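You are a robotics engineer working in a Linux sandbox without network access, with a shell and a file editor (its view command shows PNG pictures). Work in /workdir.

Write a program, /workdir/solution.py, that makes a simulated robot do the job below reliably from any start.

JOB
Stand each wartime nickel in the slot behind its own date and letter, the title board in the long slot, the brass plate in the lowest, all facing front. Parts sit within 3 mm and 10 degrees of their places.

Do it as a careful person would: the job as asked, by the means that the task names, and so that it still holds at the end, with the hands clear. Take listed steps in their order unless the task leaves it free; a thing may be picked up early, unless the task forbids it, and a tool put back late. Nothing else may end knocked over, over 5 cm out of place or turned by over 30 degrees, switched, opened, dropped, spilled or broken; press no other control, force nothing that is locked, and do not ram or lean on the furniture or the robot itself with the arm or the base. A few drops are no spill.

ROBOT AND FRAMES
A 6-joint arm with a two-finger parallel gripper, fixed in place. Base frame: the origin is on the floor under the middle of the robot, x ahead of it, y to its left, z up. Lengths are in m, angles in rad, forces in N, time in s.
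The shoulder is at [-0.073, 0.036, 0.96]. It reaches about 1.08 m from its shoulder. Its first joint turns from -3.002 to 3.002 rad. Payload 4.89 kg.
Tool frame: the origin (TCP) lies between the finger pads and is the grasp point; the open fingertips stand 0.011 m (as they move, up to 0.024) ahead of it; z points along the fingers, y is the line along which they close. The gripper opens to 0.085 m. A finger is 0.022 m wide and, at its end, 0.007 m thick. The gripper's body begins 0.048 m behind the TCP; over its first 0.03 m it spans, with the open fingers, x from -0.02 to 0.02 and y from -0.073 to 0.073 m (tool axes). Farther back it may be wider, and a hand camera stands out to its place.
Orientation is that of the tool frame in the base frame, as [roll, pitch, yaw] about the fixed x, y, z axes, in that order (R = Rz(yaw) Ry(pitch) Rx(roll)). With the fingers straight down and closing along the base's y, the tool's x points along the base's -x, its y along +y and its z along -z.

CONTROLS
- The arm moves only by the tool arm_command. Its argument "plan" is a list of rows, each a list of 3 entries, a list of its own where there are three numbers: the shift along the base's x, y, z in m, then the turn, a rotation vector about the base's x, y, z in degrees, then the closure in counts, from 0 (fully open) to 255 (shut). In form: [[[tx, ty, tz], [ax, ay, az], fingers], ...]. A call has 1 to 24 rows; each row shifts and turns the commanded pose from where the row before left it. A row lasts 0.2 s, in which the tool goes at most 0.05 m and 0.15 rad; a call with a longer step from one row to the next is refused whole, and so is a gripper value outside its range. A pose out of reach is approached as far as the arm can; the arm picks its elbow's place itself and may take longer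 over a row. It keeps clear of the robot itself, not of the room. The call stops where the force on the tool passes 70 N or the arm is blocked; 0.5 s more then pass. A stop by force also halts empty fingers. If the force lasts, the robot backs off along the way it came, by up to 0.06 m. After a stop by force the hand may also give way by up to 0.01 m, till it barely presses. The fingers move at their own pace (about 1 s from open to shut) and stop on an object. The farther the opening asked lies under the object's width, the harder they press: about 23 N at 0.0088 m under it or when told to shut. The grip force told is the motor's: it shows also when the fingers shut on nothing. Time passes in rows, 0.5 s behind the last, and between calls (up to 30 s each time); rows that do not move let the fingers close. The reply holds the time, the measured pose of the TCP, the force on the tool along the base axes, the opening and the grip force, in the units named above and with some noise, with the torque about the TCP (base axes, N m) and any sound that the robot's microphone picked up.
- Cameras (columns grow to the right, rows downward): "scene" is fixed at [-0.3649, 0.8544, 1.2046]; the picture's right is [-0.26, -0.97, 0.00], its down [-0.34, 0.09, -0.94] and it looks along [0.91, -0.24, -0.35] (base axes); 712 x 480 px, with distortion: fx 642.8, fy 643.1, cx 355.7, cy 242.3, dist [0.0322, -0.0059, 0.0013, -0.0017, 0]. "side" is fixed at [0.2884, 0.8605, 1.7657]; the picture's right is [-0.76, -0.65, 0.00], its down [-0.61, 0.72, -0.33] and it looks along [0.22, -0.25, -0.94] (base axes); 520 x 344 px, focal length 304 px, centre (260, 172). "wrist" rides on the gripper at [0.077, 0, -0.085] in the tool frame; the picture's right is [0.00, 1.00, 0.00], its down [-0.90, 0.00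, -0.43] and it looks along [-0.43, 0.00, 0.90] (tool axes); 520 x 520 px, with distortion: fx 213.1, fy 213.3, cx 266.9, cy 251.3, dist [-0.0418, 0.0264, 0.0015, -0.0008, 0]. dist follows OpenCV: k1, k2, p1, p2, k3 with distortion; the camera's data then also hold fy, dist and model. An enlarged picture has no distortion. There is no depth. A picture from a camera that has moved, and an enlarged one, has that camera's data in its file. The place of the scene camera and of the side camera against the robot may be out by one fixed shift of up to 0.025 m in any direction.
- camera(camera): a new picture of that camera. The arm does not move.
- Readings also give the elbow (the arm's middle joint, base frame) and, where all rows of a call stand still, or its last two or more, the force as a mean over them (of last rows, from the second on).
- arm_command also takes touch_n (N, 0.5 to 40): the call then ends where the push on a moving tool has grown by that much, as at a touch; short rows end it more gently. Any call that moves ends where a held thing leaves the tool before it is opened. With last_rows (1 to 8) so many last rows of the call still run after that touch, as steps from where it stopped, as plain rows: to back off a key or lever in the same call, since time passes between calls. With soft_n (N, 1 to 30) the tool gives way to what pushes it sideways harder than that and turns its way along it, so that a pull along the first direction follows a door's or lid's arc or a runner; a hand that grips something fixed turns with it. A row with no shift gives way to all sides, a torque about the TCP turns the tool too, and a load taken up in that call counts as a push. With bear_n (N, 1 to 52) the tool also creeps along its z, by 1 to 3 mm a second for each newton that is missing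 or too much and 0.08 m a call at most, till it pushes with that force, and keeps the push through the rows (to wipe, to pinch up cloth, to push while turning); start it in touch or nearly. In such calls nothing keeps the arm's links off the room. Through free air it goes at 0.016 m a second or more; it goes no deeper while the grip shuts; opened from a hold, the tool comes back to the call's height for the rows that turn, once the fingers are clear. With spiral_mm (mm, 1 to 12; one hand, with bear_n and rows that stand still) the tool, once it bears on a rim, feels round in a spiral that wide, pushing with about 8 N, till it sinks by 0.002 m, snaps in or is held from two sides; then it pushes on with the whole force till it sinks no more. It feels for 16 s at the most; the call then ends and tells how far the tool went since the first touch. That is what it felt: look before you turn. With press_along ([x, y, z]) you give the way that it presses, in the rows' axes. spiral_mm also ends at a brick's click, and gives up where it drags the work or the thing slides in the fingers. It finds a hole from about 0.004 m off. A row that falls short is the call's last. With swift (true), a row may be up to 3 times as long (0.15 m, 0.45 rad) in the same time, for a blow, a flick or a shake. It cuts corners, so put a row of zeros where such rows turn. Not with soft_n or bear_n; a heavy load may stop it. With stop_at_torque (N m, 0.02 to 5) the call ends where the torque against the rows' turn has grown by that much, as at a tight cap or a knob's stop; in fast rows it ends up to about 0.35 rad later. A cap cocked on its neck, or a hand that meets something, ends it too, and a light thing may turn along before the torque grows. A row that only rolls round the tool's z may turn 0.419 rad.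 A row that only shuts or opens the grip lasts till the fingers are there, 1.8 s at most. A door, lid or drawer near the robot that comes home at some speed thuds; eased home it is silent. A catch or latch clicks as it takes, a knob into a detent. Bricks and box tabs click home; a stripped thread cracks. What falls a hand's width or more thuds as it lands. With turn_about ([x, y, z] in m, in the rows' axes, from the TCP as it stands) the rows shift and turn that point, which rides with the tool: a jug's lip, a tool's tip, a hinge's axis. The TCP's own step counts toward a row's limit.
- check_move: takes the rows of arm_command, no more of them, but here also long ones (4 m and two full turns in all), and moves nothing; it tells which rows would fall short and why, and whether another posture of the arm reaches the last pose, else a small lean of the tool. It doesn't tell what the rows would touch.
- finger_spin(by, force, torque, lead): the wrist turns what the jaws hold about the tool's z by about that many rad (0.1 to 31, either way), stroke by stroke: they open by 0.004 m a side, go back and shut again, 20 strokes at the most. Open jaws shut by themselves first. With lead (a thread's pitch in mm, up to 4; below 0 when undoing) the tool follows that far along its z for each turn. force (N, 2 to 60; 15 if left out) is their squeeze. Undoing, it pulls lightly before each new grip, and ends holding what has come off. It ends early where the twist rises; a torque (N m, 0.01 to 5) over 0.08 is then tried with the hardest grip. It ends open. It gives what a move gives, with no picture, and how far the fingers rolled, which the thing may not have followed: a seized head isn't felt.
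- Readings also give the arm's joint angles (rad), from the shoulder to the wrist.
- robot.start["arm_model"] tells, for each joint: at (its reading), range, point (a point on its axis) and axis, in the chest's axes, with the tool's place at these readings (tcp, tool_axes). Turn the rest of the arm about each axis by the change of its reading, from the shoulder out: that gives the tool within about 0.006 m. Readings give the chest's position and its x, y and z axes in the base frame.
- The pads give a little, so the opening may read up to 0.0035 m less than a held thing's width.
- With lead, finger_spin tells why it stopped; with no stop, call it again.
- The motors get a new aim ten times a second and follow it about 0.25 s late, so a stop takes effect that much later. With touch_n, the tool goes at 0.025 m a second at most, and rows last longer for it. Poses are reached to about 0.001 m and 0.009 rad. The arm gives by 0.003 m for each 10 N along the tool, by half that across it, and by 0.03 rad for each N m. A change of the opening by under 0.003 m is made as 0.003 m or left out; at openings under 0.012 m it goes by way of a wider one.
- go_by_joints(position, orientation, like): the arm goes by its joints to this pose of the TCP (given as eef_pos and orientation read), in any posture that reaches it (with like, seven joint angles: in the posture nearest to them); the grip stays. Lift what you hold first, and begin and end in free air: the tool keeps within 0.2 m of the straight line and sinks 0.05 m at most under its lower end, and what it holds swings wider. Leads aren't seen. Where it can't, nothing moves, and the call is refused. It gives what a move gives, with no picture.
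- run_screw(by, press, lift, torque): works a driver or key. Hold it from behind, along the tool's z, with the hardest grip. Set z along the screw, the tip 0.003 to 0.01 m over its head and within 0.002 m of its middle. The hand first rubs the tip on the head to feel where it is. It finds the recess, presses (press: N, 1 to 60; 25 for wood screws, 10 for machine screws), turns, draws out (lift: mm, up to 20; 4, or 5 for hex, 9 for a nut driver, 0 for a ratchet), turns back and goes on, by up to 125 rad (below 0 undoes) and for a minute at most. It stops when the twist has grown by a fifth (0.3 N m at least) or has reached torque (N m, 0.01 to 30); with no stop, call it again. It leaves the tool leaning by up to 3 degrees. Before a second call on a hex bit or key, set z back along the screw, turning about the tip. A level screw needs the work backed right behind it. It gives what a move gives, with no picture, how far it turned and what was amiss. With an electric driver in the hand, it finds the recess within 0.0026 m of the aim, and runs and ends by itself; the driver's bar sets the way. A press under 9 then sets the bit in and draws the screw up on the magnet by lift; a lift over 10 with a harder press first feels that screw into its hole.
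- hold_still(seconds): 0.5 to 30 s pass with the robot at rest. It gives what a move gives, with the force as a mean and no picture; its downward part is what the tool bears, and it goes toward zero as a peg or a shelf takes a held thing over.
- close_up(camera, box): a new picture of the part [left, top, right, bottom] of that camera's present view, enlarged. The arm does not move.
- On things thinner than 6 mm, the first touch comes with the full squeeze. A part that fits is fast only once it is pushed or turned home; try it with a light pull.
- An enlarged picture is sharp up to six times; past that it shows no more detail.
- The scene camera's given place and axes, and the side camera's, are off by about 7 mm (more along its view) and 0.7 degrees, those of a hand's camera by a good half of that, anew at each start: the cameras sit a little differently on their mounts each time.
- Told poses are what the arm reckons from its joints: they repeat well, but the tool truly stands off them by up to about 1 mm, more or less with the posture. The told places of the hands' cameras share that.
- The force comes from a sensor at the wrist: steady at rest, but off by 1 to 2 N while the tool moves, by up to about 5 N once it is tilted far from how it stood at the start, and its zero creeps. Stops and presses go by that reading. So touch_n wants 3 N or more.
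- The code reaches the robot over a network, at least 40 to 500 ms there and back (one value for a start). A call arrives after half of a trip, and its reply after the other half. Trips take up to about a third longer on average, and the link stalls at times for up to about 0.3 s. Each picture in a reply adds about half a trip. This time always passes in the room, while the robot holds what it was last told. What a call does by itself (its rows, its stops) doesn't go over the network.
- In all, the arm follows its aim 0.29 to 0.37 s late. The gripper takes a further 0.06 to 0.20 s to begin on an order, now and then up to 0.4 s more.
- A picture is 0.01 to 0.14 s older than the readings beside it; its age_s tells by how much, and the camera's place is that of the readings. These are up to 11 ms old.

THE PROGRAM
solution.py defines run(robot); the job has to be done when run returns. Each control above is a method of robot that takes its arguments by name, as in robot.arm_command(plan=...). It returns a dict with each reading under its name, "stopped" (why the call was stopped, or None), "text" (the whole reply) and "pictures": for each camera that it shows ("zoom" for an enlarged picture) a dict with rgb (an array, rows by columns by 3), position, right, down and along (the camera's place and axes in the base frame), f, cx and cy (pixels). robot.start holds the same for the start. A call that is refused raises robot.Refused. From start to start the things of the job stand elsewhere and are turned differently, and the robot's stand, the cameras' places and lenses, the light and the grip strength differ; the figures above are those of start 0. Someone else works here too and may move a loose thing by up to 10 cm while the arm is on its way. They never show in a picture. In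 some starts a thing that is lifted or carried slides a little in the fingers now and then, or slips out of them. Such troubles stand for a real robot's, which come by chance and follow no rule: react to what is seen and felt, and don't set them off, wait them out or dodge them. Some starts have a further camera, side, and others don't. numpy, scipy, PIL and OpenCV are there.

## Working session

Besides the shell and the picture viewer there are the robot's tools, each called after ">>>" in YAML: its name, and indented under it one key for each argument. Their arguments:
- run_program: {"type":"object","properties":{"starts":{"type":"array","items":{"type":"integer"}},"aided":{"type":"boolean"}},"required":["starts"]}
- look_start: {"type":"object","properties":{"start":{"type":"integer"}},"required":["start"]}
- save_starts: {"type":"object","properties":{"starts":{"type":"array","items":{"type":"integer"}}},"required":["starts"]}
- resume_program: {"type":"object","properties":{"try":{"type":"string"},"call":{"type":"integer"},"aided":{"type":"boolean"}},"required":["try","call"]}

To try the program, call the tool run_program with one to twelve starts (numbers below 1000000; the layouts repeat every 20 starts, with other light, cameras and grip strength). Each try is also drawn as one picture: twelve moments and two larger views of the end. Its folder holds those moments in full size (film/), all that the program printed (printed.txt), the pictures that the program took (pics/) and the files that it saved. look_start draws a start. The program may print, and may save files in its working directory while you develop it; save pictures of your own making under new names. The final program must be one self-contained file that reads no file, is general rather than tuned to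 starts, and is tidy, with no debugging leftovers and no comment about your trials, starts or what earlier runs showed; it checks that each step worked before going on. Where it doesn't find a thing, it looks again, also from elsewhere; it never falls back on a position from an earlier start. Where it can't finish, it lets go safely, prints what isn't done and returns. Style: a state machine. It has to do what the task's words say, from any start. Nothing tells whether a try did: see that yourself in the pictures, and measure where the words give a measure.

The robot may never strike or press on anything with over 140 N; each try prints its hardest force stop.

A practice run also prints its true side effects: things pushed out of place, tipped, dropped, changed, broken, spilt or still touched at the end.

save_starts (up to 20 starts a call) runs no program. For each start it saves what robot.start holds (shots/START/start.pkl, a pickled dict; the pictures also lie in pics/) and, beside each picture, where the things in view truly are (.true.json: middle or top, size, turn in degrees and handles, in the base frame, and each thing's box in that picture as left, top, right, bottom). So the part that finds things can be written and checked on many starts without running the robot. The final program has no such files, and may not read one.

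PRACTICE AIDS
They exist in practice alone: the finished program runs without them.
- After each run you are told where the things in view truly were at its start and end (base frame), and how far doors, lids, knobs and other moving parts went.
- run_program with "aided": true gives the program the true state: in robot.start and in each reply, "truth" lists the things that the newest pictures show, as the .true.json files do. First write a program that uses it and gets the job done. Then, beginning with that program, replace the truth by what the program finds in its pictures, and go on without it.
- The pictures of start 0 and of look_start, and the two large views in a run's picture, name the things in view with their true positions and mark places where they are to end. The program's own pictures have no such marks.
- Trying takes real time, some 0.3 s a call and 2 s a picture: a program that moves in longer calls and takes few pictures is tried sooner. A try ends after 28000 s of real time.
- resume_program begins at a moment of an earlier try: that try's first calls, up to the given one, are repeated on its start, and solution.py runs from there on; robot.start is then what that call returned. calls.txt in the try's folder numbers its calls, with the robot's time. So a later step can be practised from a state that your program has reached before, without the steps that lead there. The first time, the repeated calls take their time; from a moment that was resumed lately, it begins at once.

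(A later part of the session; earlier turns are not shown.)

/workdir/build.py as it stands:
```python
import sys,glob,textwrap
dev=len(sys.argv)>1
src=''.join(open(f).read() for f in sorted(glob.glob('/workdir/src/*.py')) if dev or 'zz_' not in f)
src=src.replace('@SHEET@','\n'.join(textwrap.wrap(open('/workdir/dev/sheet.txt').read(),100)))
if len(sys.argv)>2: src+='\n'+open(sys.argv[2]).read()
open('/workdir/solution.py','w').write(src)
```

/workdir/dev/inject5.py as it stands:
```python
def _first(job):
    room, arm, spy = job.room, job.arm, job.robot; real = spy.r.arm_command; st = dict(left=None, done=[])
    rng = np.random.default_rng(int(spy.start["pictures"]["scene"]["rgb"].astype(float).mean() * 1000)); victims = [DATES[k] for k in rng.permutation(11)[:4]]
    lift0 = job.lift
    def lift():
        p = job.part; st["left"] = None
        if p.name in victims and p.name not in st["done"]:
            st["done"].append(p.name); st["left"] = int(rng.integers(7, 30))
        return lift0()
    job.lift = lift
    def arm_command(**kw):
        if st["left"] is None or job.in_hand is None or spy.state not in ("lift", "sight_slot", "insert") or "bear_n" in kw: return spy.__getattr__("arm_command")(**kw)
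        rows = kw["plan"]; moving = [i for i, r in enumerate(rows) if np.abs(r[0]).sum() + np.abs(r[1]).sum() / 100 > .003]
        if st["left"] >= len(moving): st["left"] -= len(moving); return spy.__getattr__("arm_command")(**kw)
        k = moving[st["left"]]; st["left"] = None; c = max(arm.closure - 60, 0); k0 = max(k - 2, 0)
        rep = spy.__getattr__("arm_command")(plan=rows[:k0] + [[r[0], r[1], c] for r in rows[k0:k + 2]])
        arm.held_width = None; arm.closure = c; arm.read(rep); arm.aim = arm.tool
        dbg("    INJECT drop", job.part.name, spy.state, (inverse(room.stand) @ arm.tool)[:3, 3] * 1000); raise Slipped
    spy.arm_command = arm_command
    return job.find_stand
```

```bash
cd /workdir && for d in $(ls -d runs/* | tail -4); do echo $d; cat $d/dev.txt | cut -c1-130; done
```

```text
runs/037_start442
[0-2 t956 c1.6] sight_slot 1944 S  err[-0.6  0.6  0.2] yaw-0.2 tilt0/0 [535.  632.8 760.2] -42.25
    push 7N gap 6.6 at[ 0.4 -0.2  7.1] rot[-1.3 -0.2  0.7] [0.8, 0.1, 5.7] [0.02, -0.05, -0.03]
[2-11 t977 c0.0] insert 1944 S 
[11-13 t982 c1.5] sight_slot 1944 S  err[-0.5  0.6  0.3] yaw-0.2 tilt0/0 [535.  632.8 760.3] -42.25
    push 7N gap 6.8 at[-0.6  0.2  7.1] rot[-0.8 -0.3  0.4] [1.2, 0.6, 5.0] [0.04, 0.01, 0.02]
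[13-22 t1002 c0.0] insert 1944 S 
    push 11N gap 7.8 at[0.2 7.2 8.1] rot[-0.7  0.2 -0.1] [0.9, 1.2, 10.2] [0.02, -0.14, -0.08]
    push 7N gap 7.1 at[ 0.2 -0.   7.1] rot[ 0.2 -0.2  0.5] [0.9, 0.5, 7.0] [-0.03, 0.07, 0.01]
    push 7N gap -1.0 at[ 0.1  0.1 -0.9] rot[-0.1  0.1  2.9] [0.1, 0.6, 5.4] [-0.01, -0.01, -0.09]
[22-40 t1035 c0.1] feel_about 1944 S 
    noted 1944 S placed=False seen1 [ 0.3  0.  -0.8] [ -0.2  -1.  179.8] err[ 0.  -1.  -0.5] yaw0.6 tilt1/0
    noted 1944 S placed=False seen2 [0.4 0.5 0.2] [  0.6  -1.5 179.4] err[ 0.1 -1.6  0.6] yaw0.2 tilt1/0
[43-50 t1056 c0.5] verify 1944 S 
[50-50 t1056 c0.0] <lambda> 1944 S 
runs/038_start451
[0-2 t717 c2.7] sight_slot 1942 S  err[1.3 0.2 0.6] yaw0.2 tilt1/1 [530.  641.  761.6] 61.25
    push 7N gap 8.1 at[-8.4 -0.6 -0. ] rot[-0.4  0.5 -0.9] [-0.2, -1.2, 7.6] [0.12, 0.01, 0.07]
[2-10 t735 c0.1] insert 1942 S 
[10-12 t741 c2.7] sight_slot 1942 S  err[ 1.4 -0.   0.4] yaw0.2 tilt1/1 [530.2 641.  761.4] 61.24
    push 7N gap 7.9 at[-8.7 -0.5 -0. ] rot[-1.1 -0.1 -2. ] [1.8, -1.7, 5.9] [0.11, -0.09, -0.08]
[12-21 t760 c0.1] insert 1942 S 
    push 11N gap 9.5 at[-9.7  7.7 -0.4] rot[ 0.4  0.4 -0.4] [-0.1, -2.2, 11.2] [0.34, -0.02, -0.02]
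    push 7N gap 8.4 at[-8.7 -0.7  1.1] rot[-0.5  0.2 -0.5] [0.4, -1.2, 6.5] [0.15, 0.07, 0.11]
    push 7N gap 0.7 at[-1.1 -0.2  1.3] rot[-2.7  0.8 -1.1] [1.0, 0.0, 6.6] [0.1, -0.14, -0.06]
[21-36 t790 c0.2] feel_about 1942 S 
    noted 1942 S placed=False seen1 [-63.8  48.   19.6] [-127.     0.4  127.5] err[ 0.3  0.3 -0.1] yaw-4.4 tilt90/90
    noted 1942 S placed=False seen2 [-63.9  48.7  20.6] [ 127.1   -0.3 -127.1] err[-0.9 -0.4 -0.2] yaw3.9 tilt90/90
[39-48 t820 c0.8] verify 1942 S 
[48-48 t820 c0.0] <lambda> 1942 S 
runs/039_start452
[0-2 t1310 c1.6] sight_slot 1944 D  err[-0.4 -1.6  0.6] yaw0.0 tilt0/0 [483.5 643.3 760.6] -50.99
    push 7N gap 0.2 at[-0.6  0.1  0.7] rot[ 0.9 -0.1  1.3] [-1.7, 0.4, 7.4] [-0.28, -0.35, -0.2]
[2-8 t1326 c0.0] insert 1944 D 
    noted 1944 D placed=False seen1 [63.6 -0.  -1. ] [-0.  90.   0.2] err[ 1.  -1.3 -0.4] yaw-172.5 tilt90/90
    noted 1944 D placed=False seen2 [63.3 -0.7 -0.7] [-0.5 90.1  0.8] err[ 0.2 -1.8 -0.6] yaw-132.4 tilt90/90
[11-15 t1337 c0.6] verify 1944 D 
[15-15 t1337 c0.0] <lambda> 1944 D 
runs/040_start439
[0-2 t949 c2.2] sight_slot 1944 S  err[1.5 0.9 0.8] yaw0.1 tilt0/0 [543.8 584.6 760.8] -42.89
    push 7N gap 8.0 at[-8.7 -0.1 -0.1] rot[ 0.5 -1.6  1.9] [-1.1, 1.7, 6.4] [-0.18, -0.02, -0.14]
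[2-8 t964 c0.1] insert 1944 S 
[8-10 t969 c1.6] sight_slot 1944 S  err[1.2 0.6 0.7] yaw0.1 tilt0/0 [543.4 584.5 760.7] -42.87
    push 7N gap 8.6 at[-8.8  1.1 -0.1] rot[ 0.4 -1.2  0.4] [0.5, 2.0, 6.8] [-0.09, -0.09, -0.11]
[10-17 t986 c0.1] insert 1944 S 
    push 11N gap 8.8 at[-9.  -6.6 -0.5] rot[ 0.2 -0.7  0.3] [0.5, 1.3, 12.2] [-0.17, -0.3, -0.03]
    push 7N gap 9.0 at[-9.1  0.5  0. ] rot[ 0.  -0.5  0. ] [0.9, 1.8, 7.4] [-0.24, -0.12, -0.1]
    push 7N gap 8.9 at[-8.9  0.4 -0.3] rot[-3.  -0.8 -0.1] [0.2, 1.8, 7.1] [-0.16, -0.11, -0.06]
    push 7N gap -0.1 at[-0.  -0.7  0. ] rot[ 3.  -0.3  0.2] [-0.5, 1.9, 7.5] [-0.21, -0.12, -0.08]
[17-41 t1025 c0.2] feel_about 1944 S 
    noted 1944 S placed=False seen1 [ 0.8 -0.1 -0.6] [ 0.5 89.9 -0.1] err[-0.2  0.5  1.7] yaw129.7 tilt90/90
    noted 1944 S placed=False seen2 [ 0.8 -0.6  0.6] [-0.2 90.1  0.8] err[-1.2 -0.5  1.7] yaw170.9 tilt90/90
[44-48 t1036 c0.6] verify 1944 S 
[48-48 t1036 c0.0] <lambda> 1944 S 
```

```bash
cd /workdir && sed -e 's/victims = \[DATES\[k\] for k in rng.permutation(11)\[:4\]\]/victims = [DATES[k] for k in rng.permutation(11)[:2]] + ["title board", "brass plate"]/' dev/inject5.py > dev/inject6.py && grep -c "title board" dev/inject6.py && python3 build.py dev dev/inject6.py
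```

```text
1
```

>>> run_program:
  starts: [520,521,522,523,524,525,532,533,534,535,536,537]
  aided: true

```text
start 520: the program ran to its end; ended at 4069 s after 1629 calls; force stops 0; side effects: wn title on the floor; picture: runs/041_start520/film.png
truly, at the start (base frame, m): stepped coin stand middle [0.515, 0.667, 0.795], turned -49.0 degrees; wartime nickel holder middle [0.675, 0.543, 0.793], turned -43.0 degrees; wartime nickel holder middle [0.271, 0.825, 0.793], turned -44.0 degrees; wartime nickel holder middle [0.688, 0.44, 0.793], turned -43.0 degrees; wartime nickel holder middle [0.26, 0.928, 0.793], turned -44.0 degrees; wartime nickel holder middle [0.374, 0.816, 0.793], turned -44.0 degrees; wartime nickel holder middle [0.733, 0.488, 0.793], turned -43.0 degrees; wartime nickel holder middle [0.214, 0.881, 0.793], turned -44.0 degrees; wartime nickel holder middle [0.63, 0.495, 0.793], turned -43.0 degrees; wartime nickel holder middle [0.746, 0.385, 0.793], turned -43.0 degrees; wartime nickel holder middle [0.328, 0.769, 0.793], turned -44.0 degrees; wartime nickel holder middle [0.317, 0.872, 0.793], turned -44.0 degrees; title board middle [0.782, 0.539, 0.81], turned -43.0 degrees; brass plate middle [0.366, 0.922, 0.782], turned -44.0 degrees
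truly, at the end (base frame, m): stepped coin stand middle [0.515, 0.667, 0.795], turned -49.0 degrees; wartime nickel holder middle [0.416, 0.707, 0.806], turned -49.0 degrees; wartime nickel holder middle [0.46, 0.661, 0.806], turned -49.0 degrees; wartime nickel holder middle [0.5, 0.613, 0.806], turned -49.0 degrees; wartime nickel holder middle [0.541, 0.566, 0.806], turned -49.0 degrees; wartime nickel holder middle [0.455, 0.74, 0.826], turned -49.0 degrees; wartime nickel holder middle [0.496, 0.692, 0.826], turned -49.0 degrees; wartime nickel holder middle [0.537, 0.644, 0.826], turned -49.0 degrees; wartime nickel holder middle [0.578, 0.597, 0.826], turned -49.0 degrees; wartime nickel holder middle [0.511, 0.748, 0.846], turned -49.0 degrees; wartime nickel holder middle [0.553, 0.7, 0.846], turned -49.0 degrees; wartime nickel holder middle [0.594, 0.652, 0.846], turned -49.0 degrees; title board middle [0.546, -0.097, 0.003], turned 121.0 degrees; brass plate middle [0.485, 0.868, 0.762], turned -59.0 degrees; first nickel board middle [0.316, 0.87, 0.768], turned -44.0 degrees; nickel middle [0.644, 0.98, 0.763], turned 40.0 degrees
truly, parts that move: scale tare button slides from 0 (shut) to 2 (open) mm: -0 at the start, -0 to -0 on the way, -0 at the end
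Not done: title board, brass plate

start 521: the program ran to its end; ended at 2920 s after 1135 calls; force stops 0; side effects: none; picture: runs/041_start521/film.png
truly, at the start (base frame, m): stepped coin stand middle [0.541, 0.603, 0.795], turned -50.0 degrees; wartime nickel holder middle [0.682, 0.411, 0.793], turned -47.0 degrees; wartime nickel holder middle [0.277, 0.751, 0.793], turned -33.0 degrees; wartime nickel holder middle [0.688, 0.308, 0.793], turned -47.0 degrees; wartime nickel holder middle [0.245, 0.85, 0.793], turned -33.0 degrees; wartime nickel holder middle [0.38, 0.763, 0.793], turned -33.0 degrees; wartime nickel holder middle [0.737, 0.353, 0.793], turned -47.0 degrees; wartime nickel holder middle [0.209, 0.794, 0.793], turned -33.0 degrees; wartime nickel holder middle [0.634, 0.366, 0.793], turned -47.0 degrees; wartime nickel holder middle [0.743, 0.249, 0.793], turned -47.0 degrees; wartime nickel holder middle [0.344, 0.708, 0.793], turned -33.0 degrees; wartime nickel holder middle [0.312, 0.806, 0.793], turned -33.0 degrees; title board middle [0.788, 0.4, 0.81], turned -47.0 degrees; brass plate middle [0.35, 0.865, 0.782], turned -33.0 degrees
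truly, at the end (base frame, m): stepped coin stand middle [0.541, 0.603, 0.795], turned -50.0 degrees; wartime nickel holder middle [0.445, 0.646, 0.806], turned -50.0 degrees; wartime nickel holder middle [0.486, 0.597, 0.806], turned -49.0 degrees; wartime nickel holder middle [0.527, 0.549, 0.806], turned -49.0 degrees; wartime nickel holder middle [0.567, 0.501, 0.806], turned -50.0 degrees; wartime nickel holder middle [0.481, 0.677, 0.826], turned -49.0 degrees; wartime nickel holder middle [-0.025, 0.184, 0.049], turned -162.0 degrees; wartime nickel holder middle [0.563, 0.58, 0.826], turned -49.0 degrees; wartime nickel holder middle [0.604, 0.533, 0.826], turned -50.0 degrees; wartime nickel holder middle [0.538, 0.684, 0.846], turned -49.0 degrees; wartime nickel holder middle [0.579, 0.635, 0.846], turned -50.0 degrees; wartime nickel holder middle [0.62, 0.588, 0.846], turned -50.0 degrees; title board middle [0.606, 0.659, 0.854], turned -50.0 degrees; brass plate middle [0.474, 0.546, 0.78], turned -50.0 degrees; first nickel board middle [0.314, 0.808, 0.768], turned -33.0 degrees; second nickel board middle [0.738, 0.354, 0.774], turned -47.0 degrees
Not done: 1944 P

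start 522: the program ran to its end; ended at 2949 s after 1328 calls; force stops 0; side effects: wnp on the floor; picture: runs/041_start522/film.png
truly, at the start (base frame, m): stepped coin stand middle [0.534, 0.633, 0.795], turned -42.0 degrees; wartime nickel holder middle [0.722, 0.465, 0.793], turned -37.0 degrees; wartime nickel holder middle [0.31, 0.8, 0.793], turned -39.0 degrees; wartime nickel holder middle [0.746, 0.364, 0.793], turned -37.0 degrees; wartime nickel holder middle [0.29, 0.902, 0.793], turned -39.0 degrees; wartime nickel holder middle [0.414, 0.8, 0.793], turned -39.0 degrees; wartime nickel holder middle [0.786, 0.417, 0.793], turned -37.0 degrees; wartime nickel holder middle [0.248, 0.851, 0.793], turned -39.0 degrees; wartime nickel holder middle [0.682, 0.412, 0.793], turned -37.0 degrees; wartime nickel holder middle [0.81, 0.316, 0.793], turned -37.0 degrees; wartime nickel holder middle [0.372, 0.749, 0.793], turned -39.0 degrees; wartime nickel holder middle [0.352, 0.851, 0.793], turned -39.0 degrees; title board middle [0.828, 0.473, 0.81], turned -37.0 degrees; brass plate middle [0.396, 0.905, 0.782], turned -39.0 degrees
truly, at the end (base frame, m): stepped coin stand middle [0.534, 0.633, 0.795], turned -42.0 degrees; wartime nickel holder middle [0.433, 0.662, 0.806], turned -42.0 degrees; wartime nickel holder middle [0.479, 0.62, 0.806], turned -42.0 degrees; wartime nickel holder middle [0.189, -0.205, 0.003], turned 146.0 degrees; wartime nickel holder middle [0.573, 0.535, 0.806], turned -42.0 degrees; wartime nickel holder middle [0.465, 0.698, 0.826], turned -43.0 degrees; wartime nickel holder middle [0.512, 0.655, 0.826], turned -42.0 degrees; wartime nickel holder middle [0.559, 0.613, 0.826], turned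 -43.0 degrees; wartime nickel holder middle [0.605, 0.571, 0.826], turned -42.0 degrees; wartime nickel holder middle [0.521, 0.712, 0.846], turned -42.0 degrees; wartime nickel holder middle [0.566, 0.668, 0.846], turned -42.0 degrees; wartime nickel holder middle [0.614, 0.627, 0.846], turned -42.0 degrees; title board middle [0.592, 0.696, 0.854], turned -42.0 degrees; brass plate middle [0.475, 0.568, 0.78], turned -42.0 degrees; first nickel board middle [0.35, 0.848, 0.768], turned -40.0 degrees; second nickel board middle [0.784, 0.415, 0.774], turned -37.0 degrees
truly, parts that move: scale tare button slides from 0 (shut) to 2 (open) mm: -0 at the start, -0 to -0 on the way, -0 at the end
Not done: 1943 P

start 523: the program ran to its end; ended at 1937 s after 761 calls; force stops 0; side effects: none; picture: runs/041_start523/film.png
truly, at the start (base frame, m): stepped coin stand middle [0.679, 0.639, 0.796], turned -147.0 degrees; wartime nickel holder middle [0.759, 0.451, 0.793], turned -47.0 degrees; wartime nickel holder middle [0.307, 0.785, 0.793], turned -48.0 degrees; wartime nickel holder middle [0.765, 0.348, 0.793], turned -47.0 degrees; wartime nickel holder middle [0.303, 0.889, 0.793], turned -48.0 degrees; wartime nickel holder middle [0.41, 0.77, 0.793], turned -48.0 degrees; wartime nickel holder middle [0.813, 0.393, 0.793], turned -47.0 degrees; wartime nickel holder middle [0.254, 0.845, 0.793], turned -48.0 degrees; wartime nickel holder middle [0.71, 0.407, 0.793], turned -47.0 degrees; wartime nickel holder middle [0.819, 0.289, 0.793], turned -47.0 degrees; wartime nickel holder middle [0.361, 0.726, 0.793], turned -48.0 degrees; wartime nickel holder middle [0.356, 0.829, 0.793], turned -48.0 degrees; title board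 middle [0.865, 0.44, 0.81], turned -47.0 degrees; brass plate middle [0.408, 0.876, 0.782], turned -48.0 degrees
truly, at the end (base frame, m): stepped coin stand middle [0.679, 0.639, 0.796], turned -147.0 degrees; wartime nickel holder middle [0.732, 0.729, 0.808], turned -147.0 degrees; wartime nickel holder middle [0.679, 0.695, 0.807], turned -147.0 degrees; wartime nickel holder middle [0.626, 0.66, 0.807], turned -147.0 degrees; wartime nickel holder middle [0.574, 0.626, 0.806], turned -147.0 degrees; wartime nickel holder middle [0.758, 0.689, 0.828], turned -147.0 degrees; wartime nickel holder middle [0.705, 0.655, 0.827], turned -147.0 degrees; wartime nickel holder middle [0.653, 0.62, 0.827], turned -147.0 degrees; wartime nickel holder middle [0.6, 0.586, 0.826], turned -147.0 degrees; wartime nickel holder middle [0.758, 0.632, 0.848], turned -147.0 degrees; wartime nickel holder middle [0.705, 0.597, 0.847], turned -147.0 degrees; wartime nickel holder middle [0.652, 0.563, 0.847], turned -147.0 degrees; title board middle [0.835, 0.441, 0.787], turned -47.0 degrees; brass plate middle [0.63, 0.713, 0.781], turned -147.0 degrees; first nickel board middle [0.358, 0.831, 0.768], turned -48.0 degrees; nickel middle [0.696, 0.928, 0.763], turned 33.0 degrees
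truly, parts that move: scale tare button slides from 0 (shut) to 2 (open) mm: -0 at the start, -0 to -0 on the way, -0 at the end
Not done: title board

start 524: the program ran to its end; ended at 997 s after 467 calls; force stops 0; side effects: none; picture: runs/041_start524/film.png
truly, at the start (base frame, m): stepped coin stand middle [0.487, 0.62, 0.795], turned -52.0 degrees; wartime nickel holder middle [0.654, 0.463, 0.793], turned -42.0 degrees; wartime nickel holder middle [0.238, 0.825, 0.793], turned -51.0 degrees; wartime nickel holder middle [0.669, 0.36, 0.793], turned -42.0 degrees; wartime nickel holder middle [0.239, 0.929, 0.793], turned -51.0 degrees; wartime nickel holder middle [0.339, 0.804, 0.793], turned -51.0 degrees; wartime nickel holder middle [0.713, 0.409, 0.793], turned -42.0 degrees; wartime nickel holder middle [0.187, 0.887, 0.793], turned -51.0 degrees; wartime nickel holder middle [0.61, 0.414, 0.793], turned -42.0 degrees; wartime nickel holder middle [0.729, 0.307, 0.793], turned -42.0 degrees; wartime nickel holder middle [0.288, 0.763, 0.793], turned -51.0 degrees; wartime nickel holder middle [0.289, 0.867, 0.793], turned -51.0 degrees; title board middle [0.76, 0.461, 0.81], turned -42.0 degrees; brass plate middle [0.343, 0.911, 0.782], turned -51.0 degrees
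truly, at the end (base frame, m): stepped coin stand middle [0.487, 0.62, 0.795], turned -52.0 degrees; wartime nickel holder middle [0.392, 0.666, 0.806], turned -52.0 degrees; wartime nickel holder middle [0.431, 0.616, 0.806], turned -52.0 degrees; wartime nickel holder middle [0.47, 0.567, 0.806], turned -52.0 degrees; wartime nickel holder middle [0.508, 0.517, 0.806], turned -52.0 degrees; wartime nickel holder middle [0.43, 0.696, 0.826], turned -52.0 degrees; wartime nickel holder middle [0.469, 0.646, 0.826], turned -52.0 degrees; wartime nickel holder middle [0.508, 0.596, 0.826], turned -52.0 degrees; wartime nickel holder middle [0.546, 0.547, 0.826], turned -52.0 degrees; wartime nickel holder middle [0.487, 0.7, 0.846], turned -52.0 degrees; wartime nickel holder middle [0.526, 0.651, 0.846], turned -52.0 degrees; wartime nickel holder middle [0.565, 0.601, 0.846], turned -52.0 degrees; title board middle [0.554, 0.673, 0.854], turned -52.0 degrees; brass plate middle [0.417, 0.566, 0.78], turned -52.0 degrees; first nickel board middle [0.291, 0.868, 0.768], turned -51.0 degrees; second nickel board middle [0.715, 0.411, 0.774], turned -42.0 degrees
truly, parts that move: coin case lid turns from 0 (shut) to 105 (open) degrees: -0 at the start, -0 to -0 on the way, -0 at the end
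All parts stand in their slots.

start 525: the program ran to its end; ended at 1118 s after 516 calls; force stops 0; side effects: none; picture: runs/041_start525/film.png
truly, at the start (base frame, m): stepped coin stand middle [0.441, 0.602, 0.795], turned -46.0 degrees; wartime nickel holder middle [0.639, 0.436, 0.793], turned -56.0 degrees; wartime nickel holder middle [0.216, 0.763, 0.793], turned -44.0 degrees; wartime nickel holder middle [0.63, 0.332, 0.793], turned -56.0 degrees; wartime nickel holder middle [0.205, 0.867, 0.793], turned -44.0 degrees; wartime nickel holder middle [0.319, 0.755, 0.793], turned -44.0 degrees; wartime nickel holder middle [0.684, 0.37, 0.793], turned -56.0 degrees; wartime nickel holder middle [0.159, 0.819, 0.793], turned -44.0 degrees; wartime nickel holder middle [0.584, 0.398, 0.793], turned -56.0 degrees; wartime nickel holder middle [0.675, 0.266, 0.793], turned -56.0 degrees; wartime nickel holder middle [0.273, 0.707, 0.793], turned -44.0 degrees; wartime nickel holder middle [0.262, 0.811, 0.793], turned -44.0 degrees; title board middle [0.742, 0.409, 0.81], turned -56.0 degrees; brass plate middle [0.311, 0.861, 0.782], turned -44.0 degrees
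truly, at the end (base frame, m): stepped coin stand middle [0.441, 0.602, 0.795], turned -46.0 degrees; wartime nickel holder middle [0.342, 0.638, 0.806], turned -46.0 degrees; wartime nickel holder middle [0.386, 0.592, 0.806], turned -46.0 degrees; wartime nickel holder middle [0.429, 0.546, 0.806], turned -46.0 degrees; wartime nickel holder middle [0.473, 0.502, 0.806], turned -46.0 degrees; wartime nickel holder middle [0.377, 0.671, 0.826], turned -46.0 degrees; wartime nickel holder middle [0.42, 0.626, 0.826], turned -46.0 degrees; wartime nickel holder middle [0.464, 0.58, 0.826], turned -46.0 degrees; wartime nickel holder middle [0.507, 0.535, 0.826], turned -46.0 degrees; wartime nickel holder middle [0.433, 0.681, 0.846], turned -46.0 degrees; wartime nickel holder middle [0.477, 0.636, 0.846], turned -46.0 degrees; wartime nickel holder middle [0.52, 0.59, 0.846], turned -46.0 degrees; title board middle [0.503, 0.661, 0.854], turned -46.0 degrees; brass plate middle [0.377, 0.541, 0.78], turned -46.0 degrees; first nickel board middle [0.263, 0.812, 0.768], turned -44.0 degrees; second nickel board middle [0.688, 0.368, 0.774], turned -55.0 degrees
truly, parts that move: scale power button slides from 0 (shut) to 2 (open) mm: -0 at the start, -0 to -0 on the way, -0 at the end
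All parts stand in their slots.

start 532: the program ran to its end; ended at 1766 s after 802 calls; force stops 0; side effects: none; picture: runs/041_start532/film.png
truly, at the start (base frame, m): stepped coin stand middle [0.485, 0.644, 0.795], turned -51.0 degrees; wartime nickel holder middle [0.655, 0.451, 0.793], turned -37.0 degrees; wartime nickel holder middle [0.248, 0.801, 0.793], turned -42.0 degrees; wartime nickel holder middle [0.678, 0.35, 0.793], turned -37.0 degrees; wartime nickel holder middle [0.232, 0.904, 0.793], turned -42.0 degrees; wartime nickel holder middle [0.352, 0.797, 0.793], turned -42.0 degrees; wartime nickel holder middle [0.718, 0.403, 0.793], turned -37.0 degrees; wartime nickel holder middle [0.188, 0.854, 0.793], turned -42.0 degrees; wartime nickel holder middle [0.615, 0.398, 0.793], turned -37.0 degrees; wartime nickel holder middle [0.742, 0.302, 0.793], turned -37.0 degrees; wartime nickel holder middle [0.308, 0.748, 0.793], turned -42.0 degrees; wartime nickel holder middle [0.292, 0.85, 0.793], turned -42.0 degrees; title board middle [0.761, 0.458, 0.81], turned -37.0 degrees; brass plate middle [0.339, 0.902, 0.782], turned -42.0 degrees
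truly, at the end (base frame, m): stepped coin stand middle [0.485, 0.644, 0.795], turned -51.0 degrees; wartime nickel holder middle [0.389, 0.688, 0.806], turned -51.0 degrees; wartime nickel holder middle [0.429, 0.639, 0.806], turned -50.0 degrees; wartime nickel holder middle [0.467, 0.588, 0.806], turned -51.0 degrees; wartime nickel holder middle [0.508, 0.541, 0.806], turned -51.0 degrees; wartime nickel holder middle [0.427, 0.718, 0.826], turned -50.0 degrees; wartime nickel holder middle [0.467, 0.669, 0.826], turned -51.0 degrees; wartime nickel holder middle [0.506, 0.62, 0.826], turned -51.0 degrees; wartime nickel holder middle [0.546, 0.571, 0.826], turned -50.0 degrees; wartime nickel holder middle [0.484, 0.724, 0.846], turned -50.0 degrees; wartime nickel holder middle [0.523, 0.675, 0.846], turned -50.0 degrees; wartime nickel holder middle [0.563, 0.626, 0.846], turned -50.0 degrees; title board middle [0.551, 0.698, 0.854], turned -51.0 degrees; brass plate middle [0.417, 0.588, 0.78], turned -51.0 degrees; first nickel board middle [0.293, 0.851, 0.768], turned -42.0 degrees; second nickel board middle [0.717, 0.4, 0.774], turned -36.0 degrees
All parts stand in their slots.

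start 533: the program ran to its end; ended at 2944 s after 1206 calls; force stops 0; side effects: none; picture: runs/041_start533/film.png
truly, at the start (base frame, m): stepped coin stand middle [0.484, 0.515, 0.796], turned -151.0 degrees; wartime nickel holder middle [0.662, 0.328, 0.793], turned -50.0 degrees; wartime nickel holder middle [0.228, 0.657, 0.793], turned -42.0 degrees; wartime nickel holder middle [0.663, 0.225, 0.793], turned -50.0 degrees; wartime nickel holder middle [0.213, 0.759, 0.793], turned -42.0 degrees; wartime nickel holder middle [0.332, 0.653, 0.793], turned -42.0 degrees; wartime nickel holder middle [0.714, 0.267, 0.793], turned -50.0 degrees; wartime nickel holder middle [0.169, 0.71, 0.793], turned -42.0 degrees; wartime nickel holder middle [0.612, 0.286, 0.793], turned -50.0 degrees; wartime nickel holder middle [0.715, 0.164, 0.793], turned -50.0 degrees; wartime nickel holder middle [0.288, 0.603, 0.793], turned -42.0 degrees; wartime nickel holder middle [0.272, 0.706, 0.793], turned -42.0 degrees; title board middle [0.767, 0.312, 0.81], turned -50.0 degrees; brass plate middle [0.319, 0.758, 0.782], turned -42.0 degrees; first nickel board middle [0.274, 0.707, 0.768], turned -42.0 degrees
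truly, at the end (base frame, m): stepped coin stand middle [0.484, 0.515, 0.796], turned -151.0 degrees; wartime nickel holder middle [0.543, 0.601, 0.808], turned -150.0 degrees; wartime nickel holder middle [0.489, 0.57, 0.808], turned -150.0 degrees; wartime nickel holder middle [0.434, 0.539, 0.808], turned -150.0 degrees; wartime nickel holder middle [0.379, 0.507, 0.808], turned -151.0 degrees; wartime nickel holder middle [0.567, 0.559, 0.827], turned -151.0 degrees; wartime nickel holder middle [0.513, 0.528, 0.827], turned -151.0 degrees; wartime nickel holder middle [0.458, 0.497, 0.827], turned -150.0 degrees; wartime nickel holder middle [0.403, 0.466, 0.827], turned -150.0 degrees; wartime nickel holder middle [0.564, 0.501, 0.847], turned -150.0 degrees; wartime nickel holder middle [0.509, 0.47, 0.847], turned -150.0 degrees; wartime nickel holder middle [0.454, 0.439, 0.847], turned -150.0 degrees; title board middle [0.527, 0.439, 0.855], turned -150.0 degrees; brass plate middle [0.497, 0.498, 0.825], turned -152.0 degrees; first nickel board middle [0.268, 0.701, 0.768], turned -42.0 degrees; nickel middle [0.671, 0.74, 0.763], turned -45.0 degrees
truly, parts that move: coin case lid turns from 0 (shut) to 105 (open) degrees: -0 at the start, -0 to -0 on the way, -0 at the end; scale power button slides from 0 (shut) to 2 (open) mm: -0 at the start, -0 to -0 on the way, -0 at the end; scale tare button slides from 0 (shut) to 2 (open) mm: -0 at the start, -0 to -0 on the way, -0 at the end
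Not done: brass plate

start 534: the program ran to its end; ended at 1311 s after 572 calls; force stops 0; side effects: none; picture: runs/041_start534/film.png
truly, at the start (base frame, m): stepped coin stand middle [0.554, 0.525, 0.795], turned -126.0 degrees; wartime nickel holder middle [0.698, 0.35, 0.793], turned -45.0 degrees; wartime nickel holder middle [0.293, 0.701, 0.793], turned -46.0 degrees; wartime nickel holder middle [0.708, 0.247, 0.793], turned -45.0 degrees; wartime nickel holder middle [0.284, 0.805, 0.793], turned -46.0 degrees; wartime nickel holder middle [0.396, 0.691, 0.793], turned -46.0 degrees; wartime nickel holder middle [0.754, 0.294, 0.793], turned -45.0 degrees; wartime nickel holder middle [0.237, 0.759, 0.793], turned -46.0 degrees; wartime nickel holder middle [0.651, 0.303, 0.793], turned -45.0 degrees; wartime nickel holder middle [0.765, 0.191, 0.793], turned -45.0 degrees; wartime nickel holder middle [0.349, 0.644, 0.793], turned -46.0 degrees; wartime nickel holder middle [0.34, 0.748, 0.793], turned -46.0 degrees; title board middle [0.804, 0.344, 0.81], turned -45.0 degrees; brass plate middle [0.39, 0.797, 0.782], turned -46.0 degrees; second nickel board middle [0.756, 0.295, 0.774], turned -45.0 degrees
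truly, at the end (base frame, m): stepped coin stand middle [0.554, 0.525, 0.795], turned -126.0 degrees; wartime nickel holder middle [0.571, 0.628, 0.807], turned -126.0 degrees; wartime nickel holder middle [0.535, 0.577, 0.807], turned -126.0 degrees; wartime nickel holder middle [0.498, 0.526, 0.806], turned -126.0 degrees; wartime nickel holder middle [0.461, 0.475, 0.806], turned -126.0 degrees; wartime nickel holder middle [0.61, 0.6, 0.827], turned -126.0 degrees; wartime nickel holder middle [0.574, 0.549, 0.827], turned -126.0 degrees; wartime nickel holder middle [0.537, 0.498, 0.826], turned -126.0 degrees; wartime nickel holder middle [0.5, 0.447, 0.826], turned -126.0 degrees; wartime nickel holder middle [0.631, 0.547, 0.847], turned -126.0 degrees; wartime nickel holder middle [0.594, 0.495, 0.846], turned -126.0 degrees; wartime nickel holder middle [0.557, 0.445, 0.846], turned -126.0 degrees; title board middle [0.623, 0.475, 0.855], turned -126.0 degrees; brass plate middle [0.482, 0.576, 0.78], turned -126.0 degrees; first nickel board middle [0.342, 0.749, 0.768], turned -46.0 degrees; nickel middle [0.64, 0.839, 0.763], turned 25.0 degrees
All parts stand in their slots.

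start 535: the program ran to its end; ended at 1147 s after 518 calls; force stops 0; side effects: none; picture: runs/041_start535/film.png
truly, at the start (base frame, m): stepped coin stand middle [0.551, 0.483, 0.795], turned -46.0 degrees; wartime nickel holder middle [0.734, 0.335, 0.793], turned -43.0 degrees; wartime nickel holder middle [0.302, 0.668, 0.793], turned -58.0 degrees; wartime nickel holder middle [0.747, 0.232, 0.793], turned -43.0 degrees; wartime nickel holder middle [0.315, 0.771, 0.793], turned -58.0 degrees; wartime nickel holder middle [0.4, 0.636, 0.793], turned -58.0 degrees; wartime nickel holder middle [0.793, 0.28, 0.793], turned -43.0 degrees; wartime nickel holder middle [0.259, 0.736, 0.793], turned -58.0 degrees; wartime nickel holder middle [0.689, 0.287, 0.793], turned -43.0 degrees; wartime nickel holder middle [0.805, 0.177, 0.793], turned -43.0 degrees; wartime nickel holder middle [0.345, 0.6, 0.793], turned -58.0 degrees; wartime nickel holder middle [0.358, 0.703, 0.793], turned -58.0 degrees; title board middle [0.841, 0.331, 0.81], turned -43.0 degrees; brass plate middle [0.417, 0.741, 0.782], turned -58.0 degrees
truly, at the end (base frame, m): stepped coin stand middle [0.551, 0.483, 0.795], turned -46.0 degrees; wartime nickel holder middle [0.451, 0.518, 0.806], turned -45.0 degrees; wartime nickel holder middle [0.495, 0.473, 0.806], turned -46.0 degrees; wartime nickel holder middle [0.54, 0.428, 0.806], turned -46.0 degrees; wartime nickel holder middle [0.583, 0.383, 0.806], turned -46.0 degrees; wartime nickel holder middle [0.486, 0.552, 0.826], turned -45.0 degrees; wartime nickel holder middle [0.53, 0.507, 0.826], turned -46.0 degrees; wartime nickel holder middle [0.573, 0.462, 0.826], turned -46.0 degrees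; wartime nickel holder middle [0.618, 0.417, 0.826], turned -46.0 degrees; wartime nickel holder middle [0.542, 0.563, 0.846], turned -46.0 degrees; wartime nickel holder middle [0.586, 0.518, 0.846], turned -46.0 degrees; wartime nickel holder middle [0.63, 0.473, 0.846], turned -45.0 degrees; title board middle [0.612, 0.543, 0.854], turned -46.0 degrees; brass plate middle [0.488, 0.423, 0.78], turned -46.0 degrees; first nickel board middle [0.358, 0.703, 0.768], turned -58.0 degrees; second nickel board middle [0.791, 0.279, 0.774], turned -43.0 degrees
truly, parts that move: coin case lid turns from 0 (shut) to 105 (open) degrees: -0 at the start, -0 to -0 on the way, -0 at the end
All parts stand in their slots.

start 536: the program ran to its end; ended at 1622 s after 686 calls; force stops 0; side effects: none; picture: runs/041_start536/film.png
truly, at the start (base frame, m): stepped coin stand middle [0.521, 0.516, 0.795], turned -43.0 degrees; wartime nickel holder middle [0.698, 0.373, 0.793], turned -47.0 degrees; wartime nickel holder middle [0.247, 0.71, 0.793], turned -52.0 degrees; wartime nickel holder middle [0.704, 0.27, 0.793], turned -47.0 degrees; wartime nickel holder middle [0.25, 0.814, 0.793], turned -52.0 degrees; wartime nickel holder middle [0.348, 0.688, 0.793], turned -52.0 degrees; wartime nickel holder middle [0.752, 0.315, 0.793], turned -47.0 degrees; wartime nickel holder middle [0.198, 0.773, 0.793], turned -52.0 degrees; wartime nickel holder middle [0.649, 0.329, 0.793], turned -47.0 degrees; wartime nickel holder middle [0.758, 0.211, 0.793], turned -47.0 degrees; wartime nickel holder middle [0.296, 0.647, 0.793], turned -52.0 degrees; wartime nickel holder middle [0.299, 0.751, 0.793], turned -52.0 degrees; title board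 middle [0.804, 0.362, 0.81], turned -47.0 degrees; brass plate middle [0.354, 0.794, 0.782], turned -52.0 degrees; second nickel board middle [0.754, 0.316, 0.774], turned -47.0 degrees
truly, at the end (base frame, m): stepped coin stand middle [0.521, 0.516, 0.795], turned -43.0 degrees; wartime nickel holder middle [0.42, 0.546, 0.806], turned -43.0 degrees; wartime nickel holder middle [0.466, 0.503, 0.806], turned -43.0 degrees; wartime nickel holder middle [0.513, 0.461, 0.806], turned -43.0 degrees; wartime nickel holder middle [0.558, 0.418, 0.806], turned -43.0 degrees; wartime nickel holder middle [0.452, 0.581, 0.826], turned -43.0 degrees; wartime nickel holder middle [0.499, 0.539, 0.826], turned -43.0 degrees; wartime nickel holder middle [0.545, 0.496, 0.826], turned -43.0 degrees; wartime nickel holder middle [0.591, 0.453, 0.826], turned -43.0 degrees; wartime nickel holder middle [0.508, 0.595, 0.846], turned -42.0 degrees; wartime nickel holder middle [0.554, 0.553, 0.846], turned -42.0 degrees; wartime nickel holder middle [0.601, 0.51, 0.846], turned -43.0 degrees; title board middle [0.579, 0.579, 0.854], turned -43.0 degrees; brass plate middle [0.461, 0.451, 0.78], turned -43.0 degrees; second nickel board middle [0.754, 0.316, 0.774], turned -47.0 degrees; first nickel board middle [0.3, 0.753, 0.768], turned -52.0 degrees
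truly, parts that move: scale tare button slides from 0 (shut) to 2 (open) mm: -0 at the start, -0 to -0 on the way, -0 at the end
All parts stand in their slots.

start 537: the program ran to its end; ended at 2988 s after 1192 calls; force stops 0; side effects: wnp on the floor; picture: runs/041_start537/film.png
truly, at the start (base frame, m): stepped coin stand middle [0.45, 0.668, 0.795], turned -47.0 degrees; wartime nickel holder middle [0.64, 0.504, 0.793], turned -42.0 degrees; wartime nickel holder middle [0.171, 0.839, 0.793], turned -46.0 degrees; wartime nickel holder middle [0.656, 0.402, 0.793], turned -42.0 degrees; wartime nickel holder middle [0.163, 0.942, 0.793], turned -46.0 degrees; wartime nickel holder middle [0.274, 0.828, 0.793], turned -46.0 degrees; wartime nickel holder middle [0.7, 0.451, 0.793], turned -42.0 degrees; wartime nickel holder middle [0.115, 0.896, 0.793], turned -46.0 degrees; wartime nickel holder middle [0.596, 0.455, 0.793], turned -42.0 degrees; wartime nickel holder middle [0.716, 0.349, 0.793], turned -42.0 degrees; wartime nickel holder middle [0.227, 0.782, 0.793], turned -46.0 degrees; wartime nickel holder middle [0.218, 0.885, 0.793], turned -46.0 degrees; title board middle [0.746, 0.503, 0.81], turned -42.0 degrees; brass plate middle [0.269, 0.934, 0.782], turned -46.0 degrees
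truly, at the end (base frame, m): stepped coin stand middle [0.45, 0.668, 0.795], turned -47.0 degrees; wartime nickel holder middle [0.352, 0.705, 0.806], turned -47.0 degrees; wartime nickel holder middle [0.395, 0.66, 0.806], turned -47.0 degrees; wartime nickel holder middle [0.175, 0.302, 0.003], turned -8.0 degrees; wartime nickel holder middle [0.482, 0.568, 0.806], turned -47.0 degrees; wartime nickel holder middle [0.387, 0.738, 0.826], turned -47.0 degrees; wartime nickel holder middle [0.43, 0.692, 0.826], turned -47.0 degrees; wartime nickel holder middle [0.302, 0.75, 0.763], turned -61.0 degrees; wartime nickel holder middle [0.517, 0.601, 0.826], turned -47.0 degrees; wartime nickel holder middle [0.443, 0.748, 0.846], turned -47.0 degrees; wartime nickel holder middle [0.486, 0.703, 0.846], turned -47.0 degrees; wartime nickel holder middle [0.53, 0.657, 0.846], turned -47.0 degrees; title board middle [0.738, 0.567, 0.782], turned -54.0 degrees; brass plate middle [0.387, 0.608, 0.78], turned -47.0 degrees; first nickel board middle [0.219, 0.885, 0.768], turned -46.0 degrees; second nickel board middle [0.701, 0.453, 0.774], turned -42.0 degrees
Not done: 1943 P, 1944 D, title board
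```

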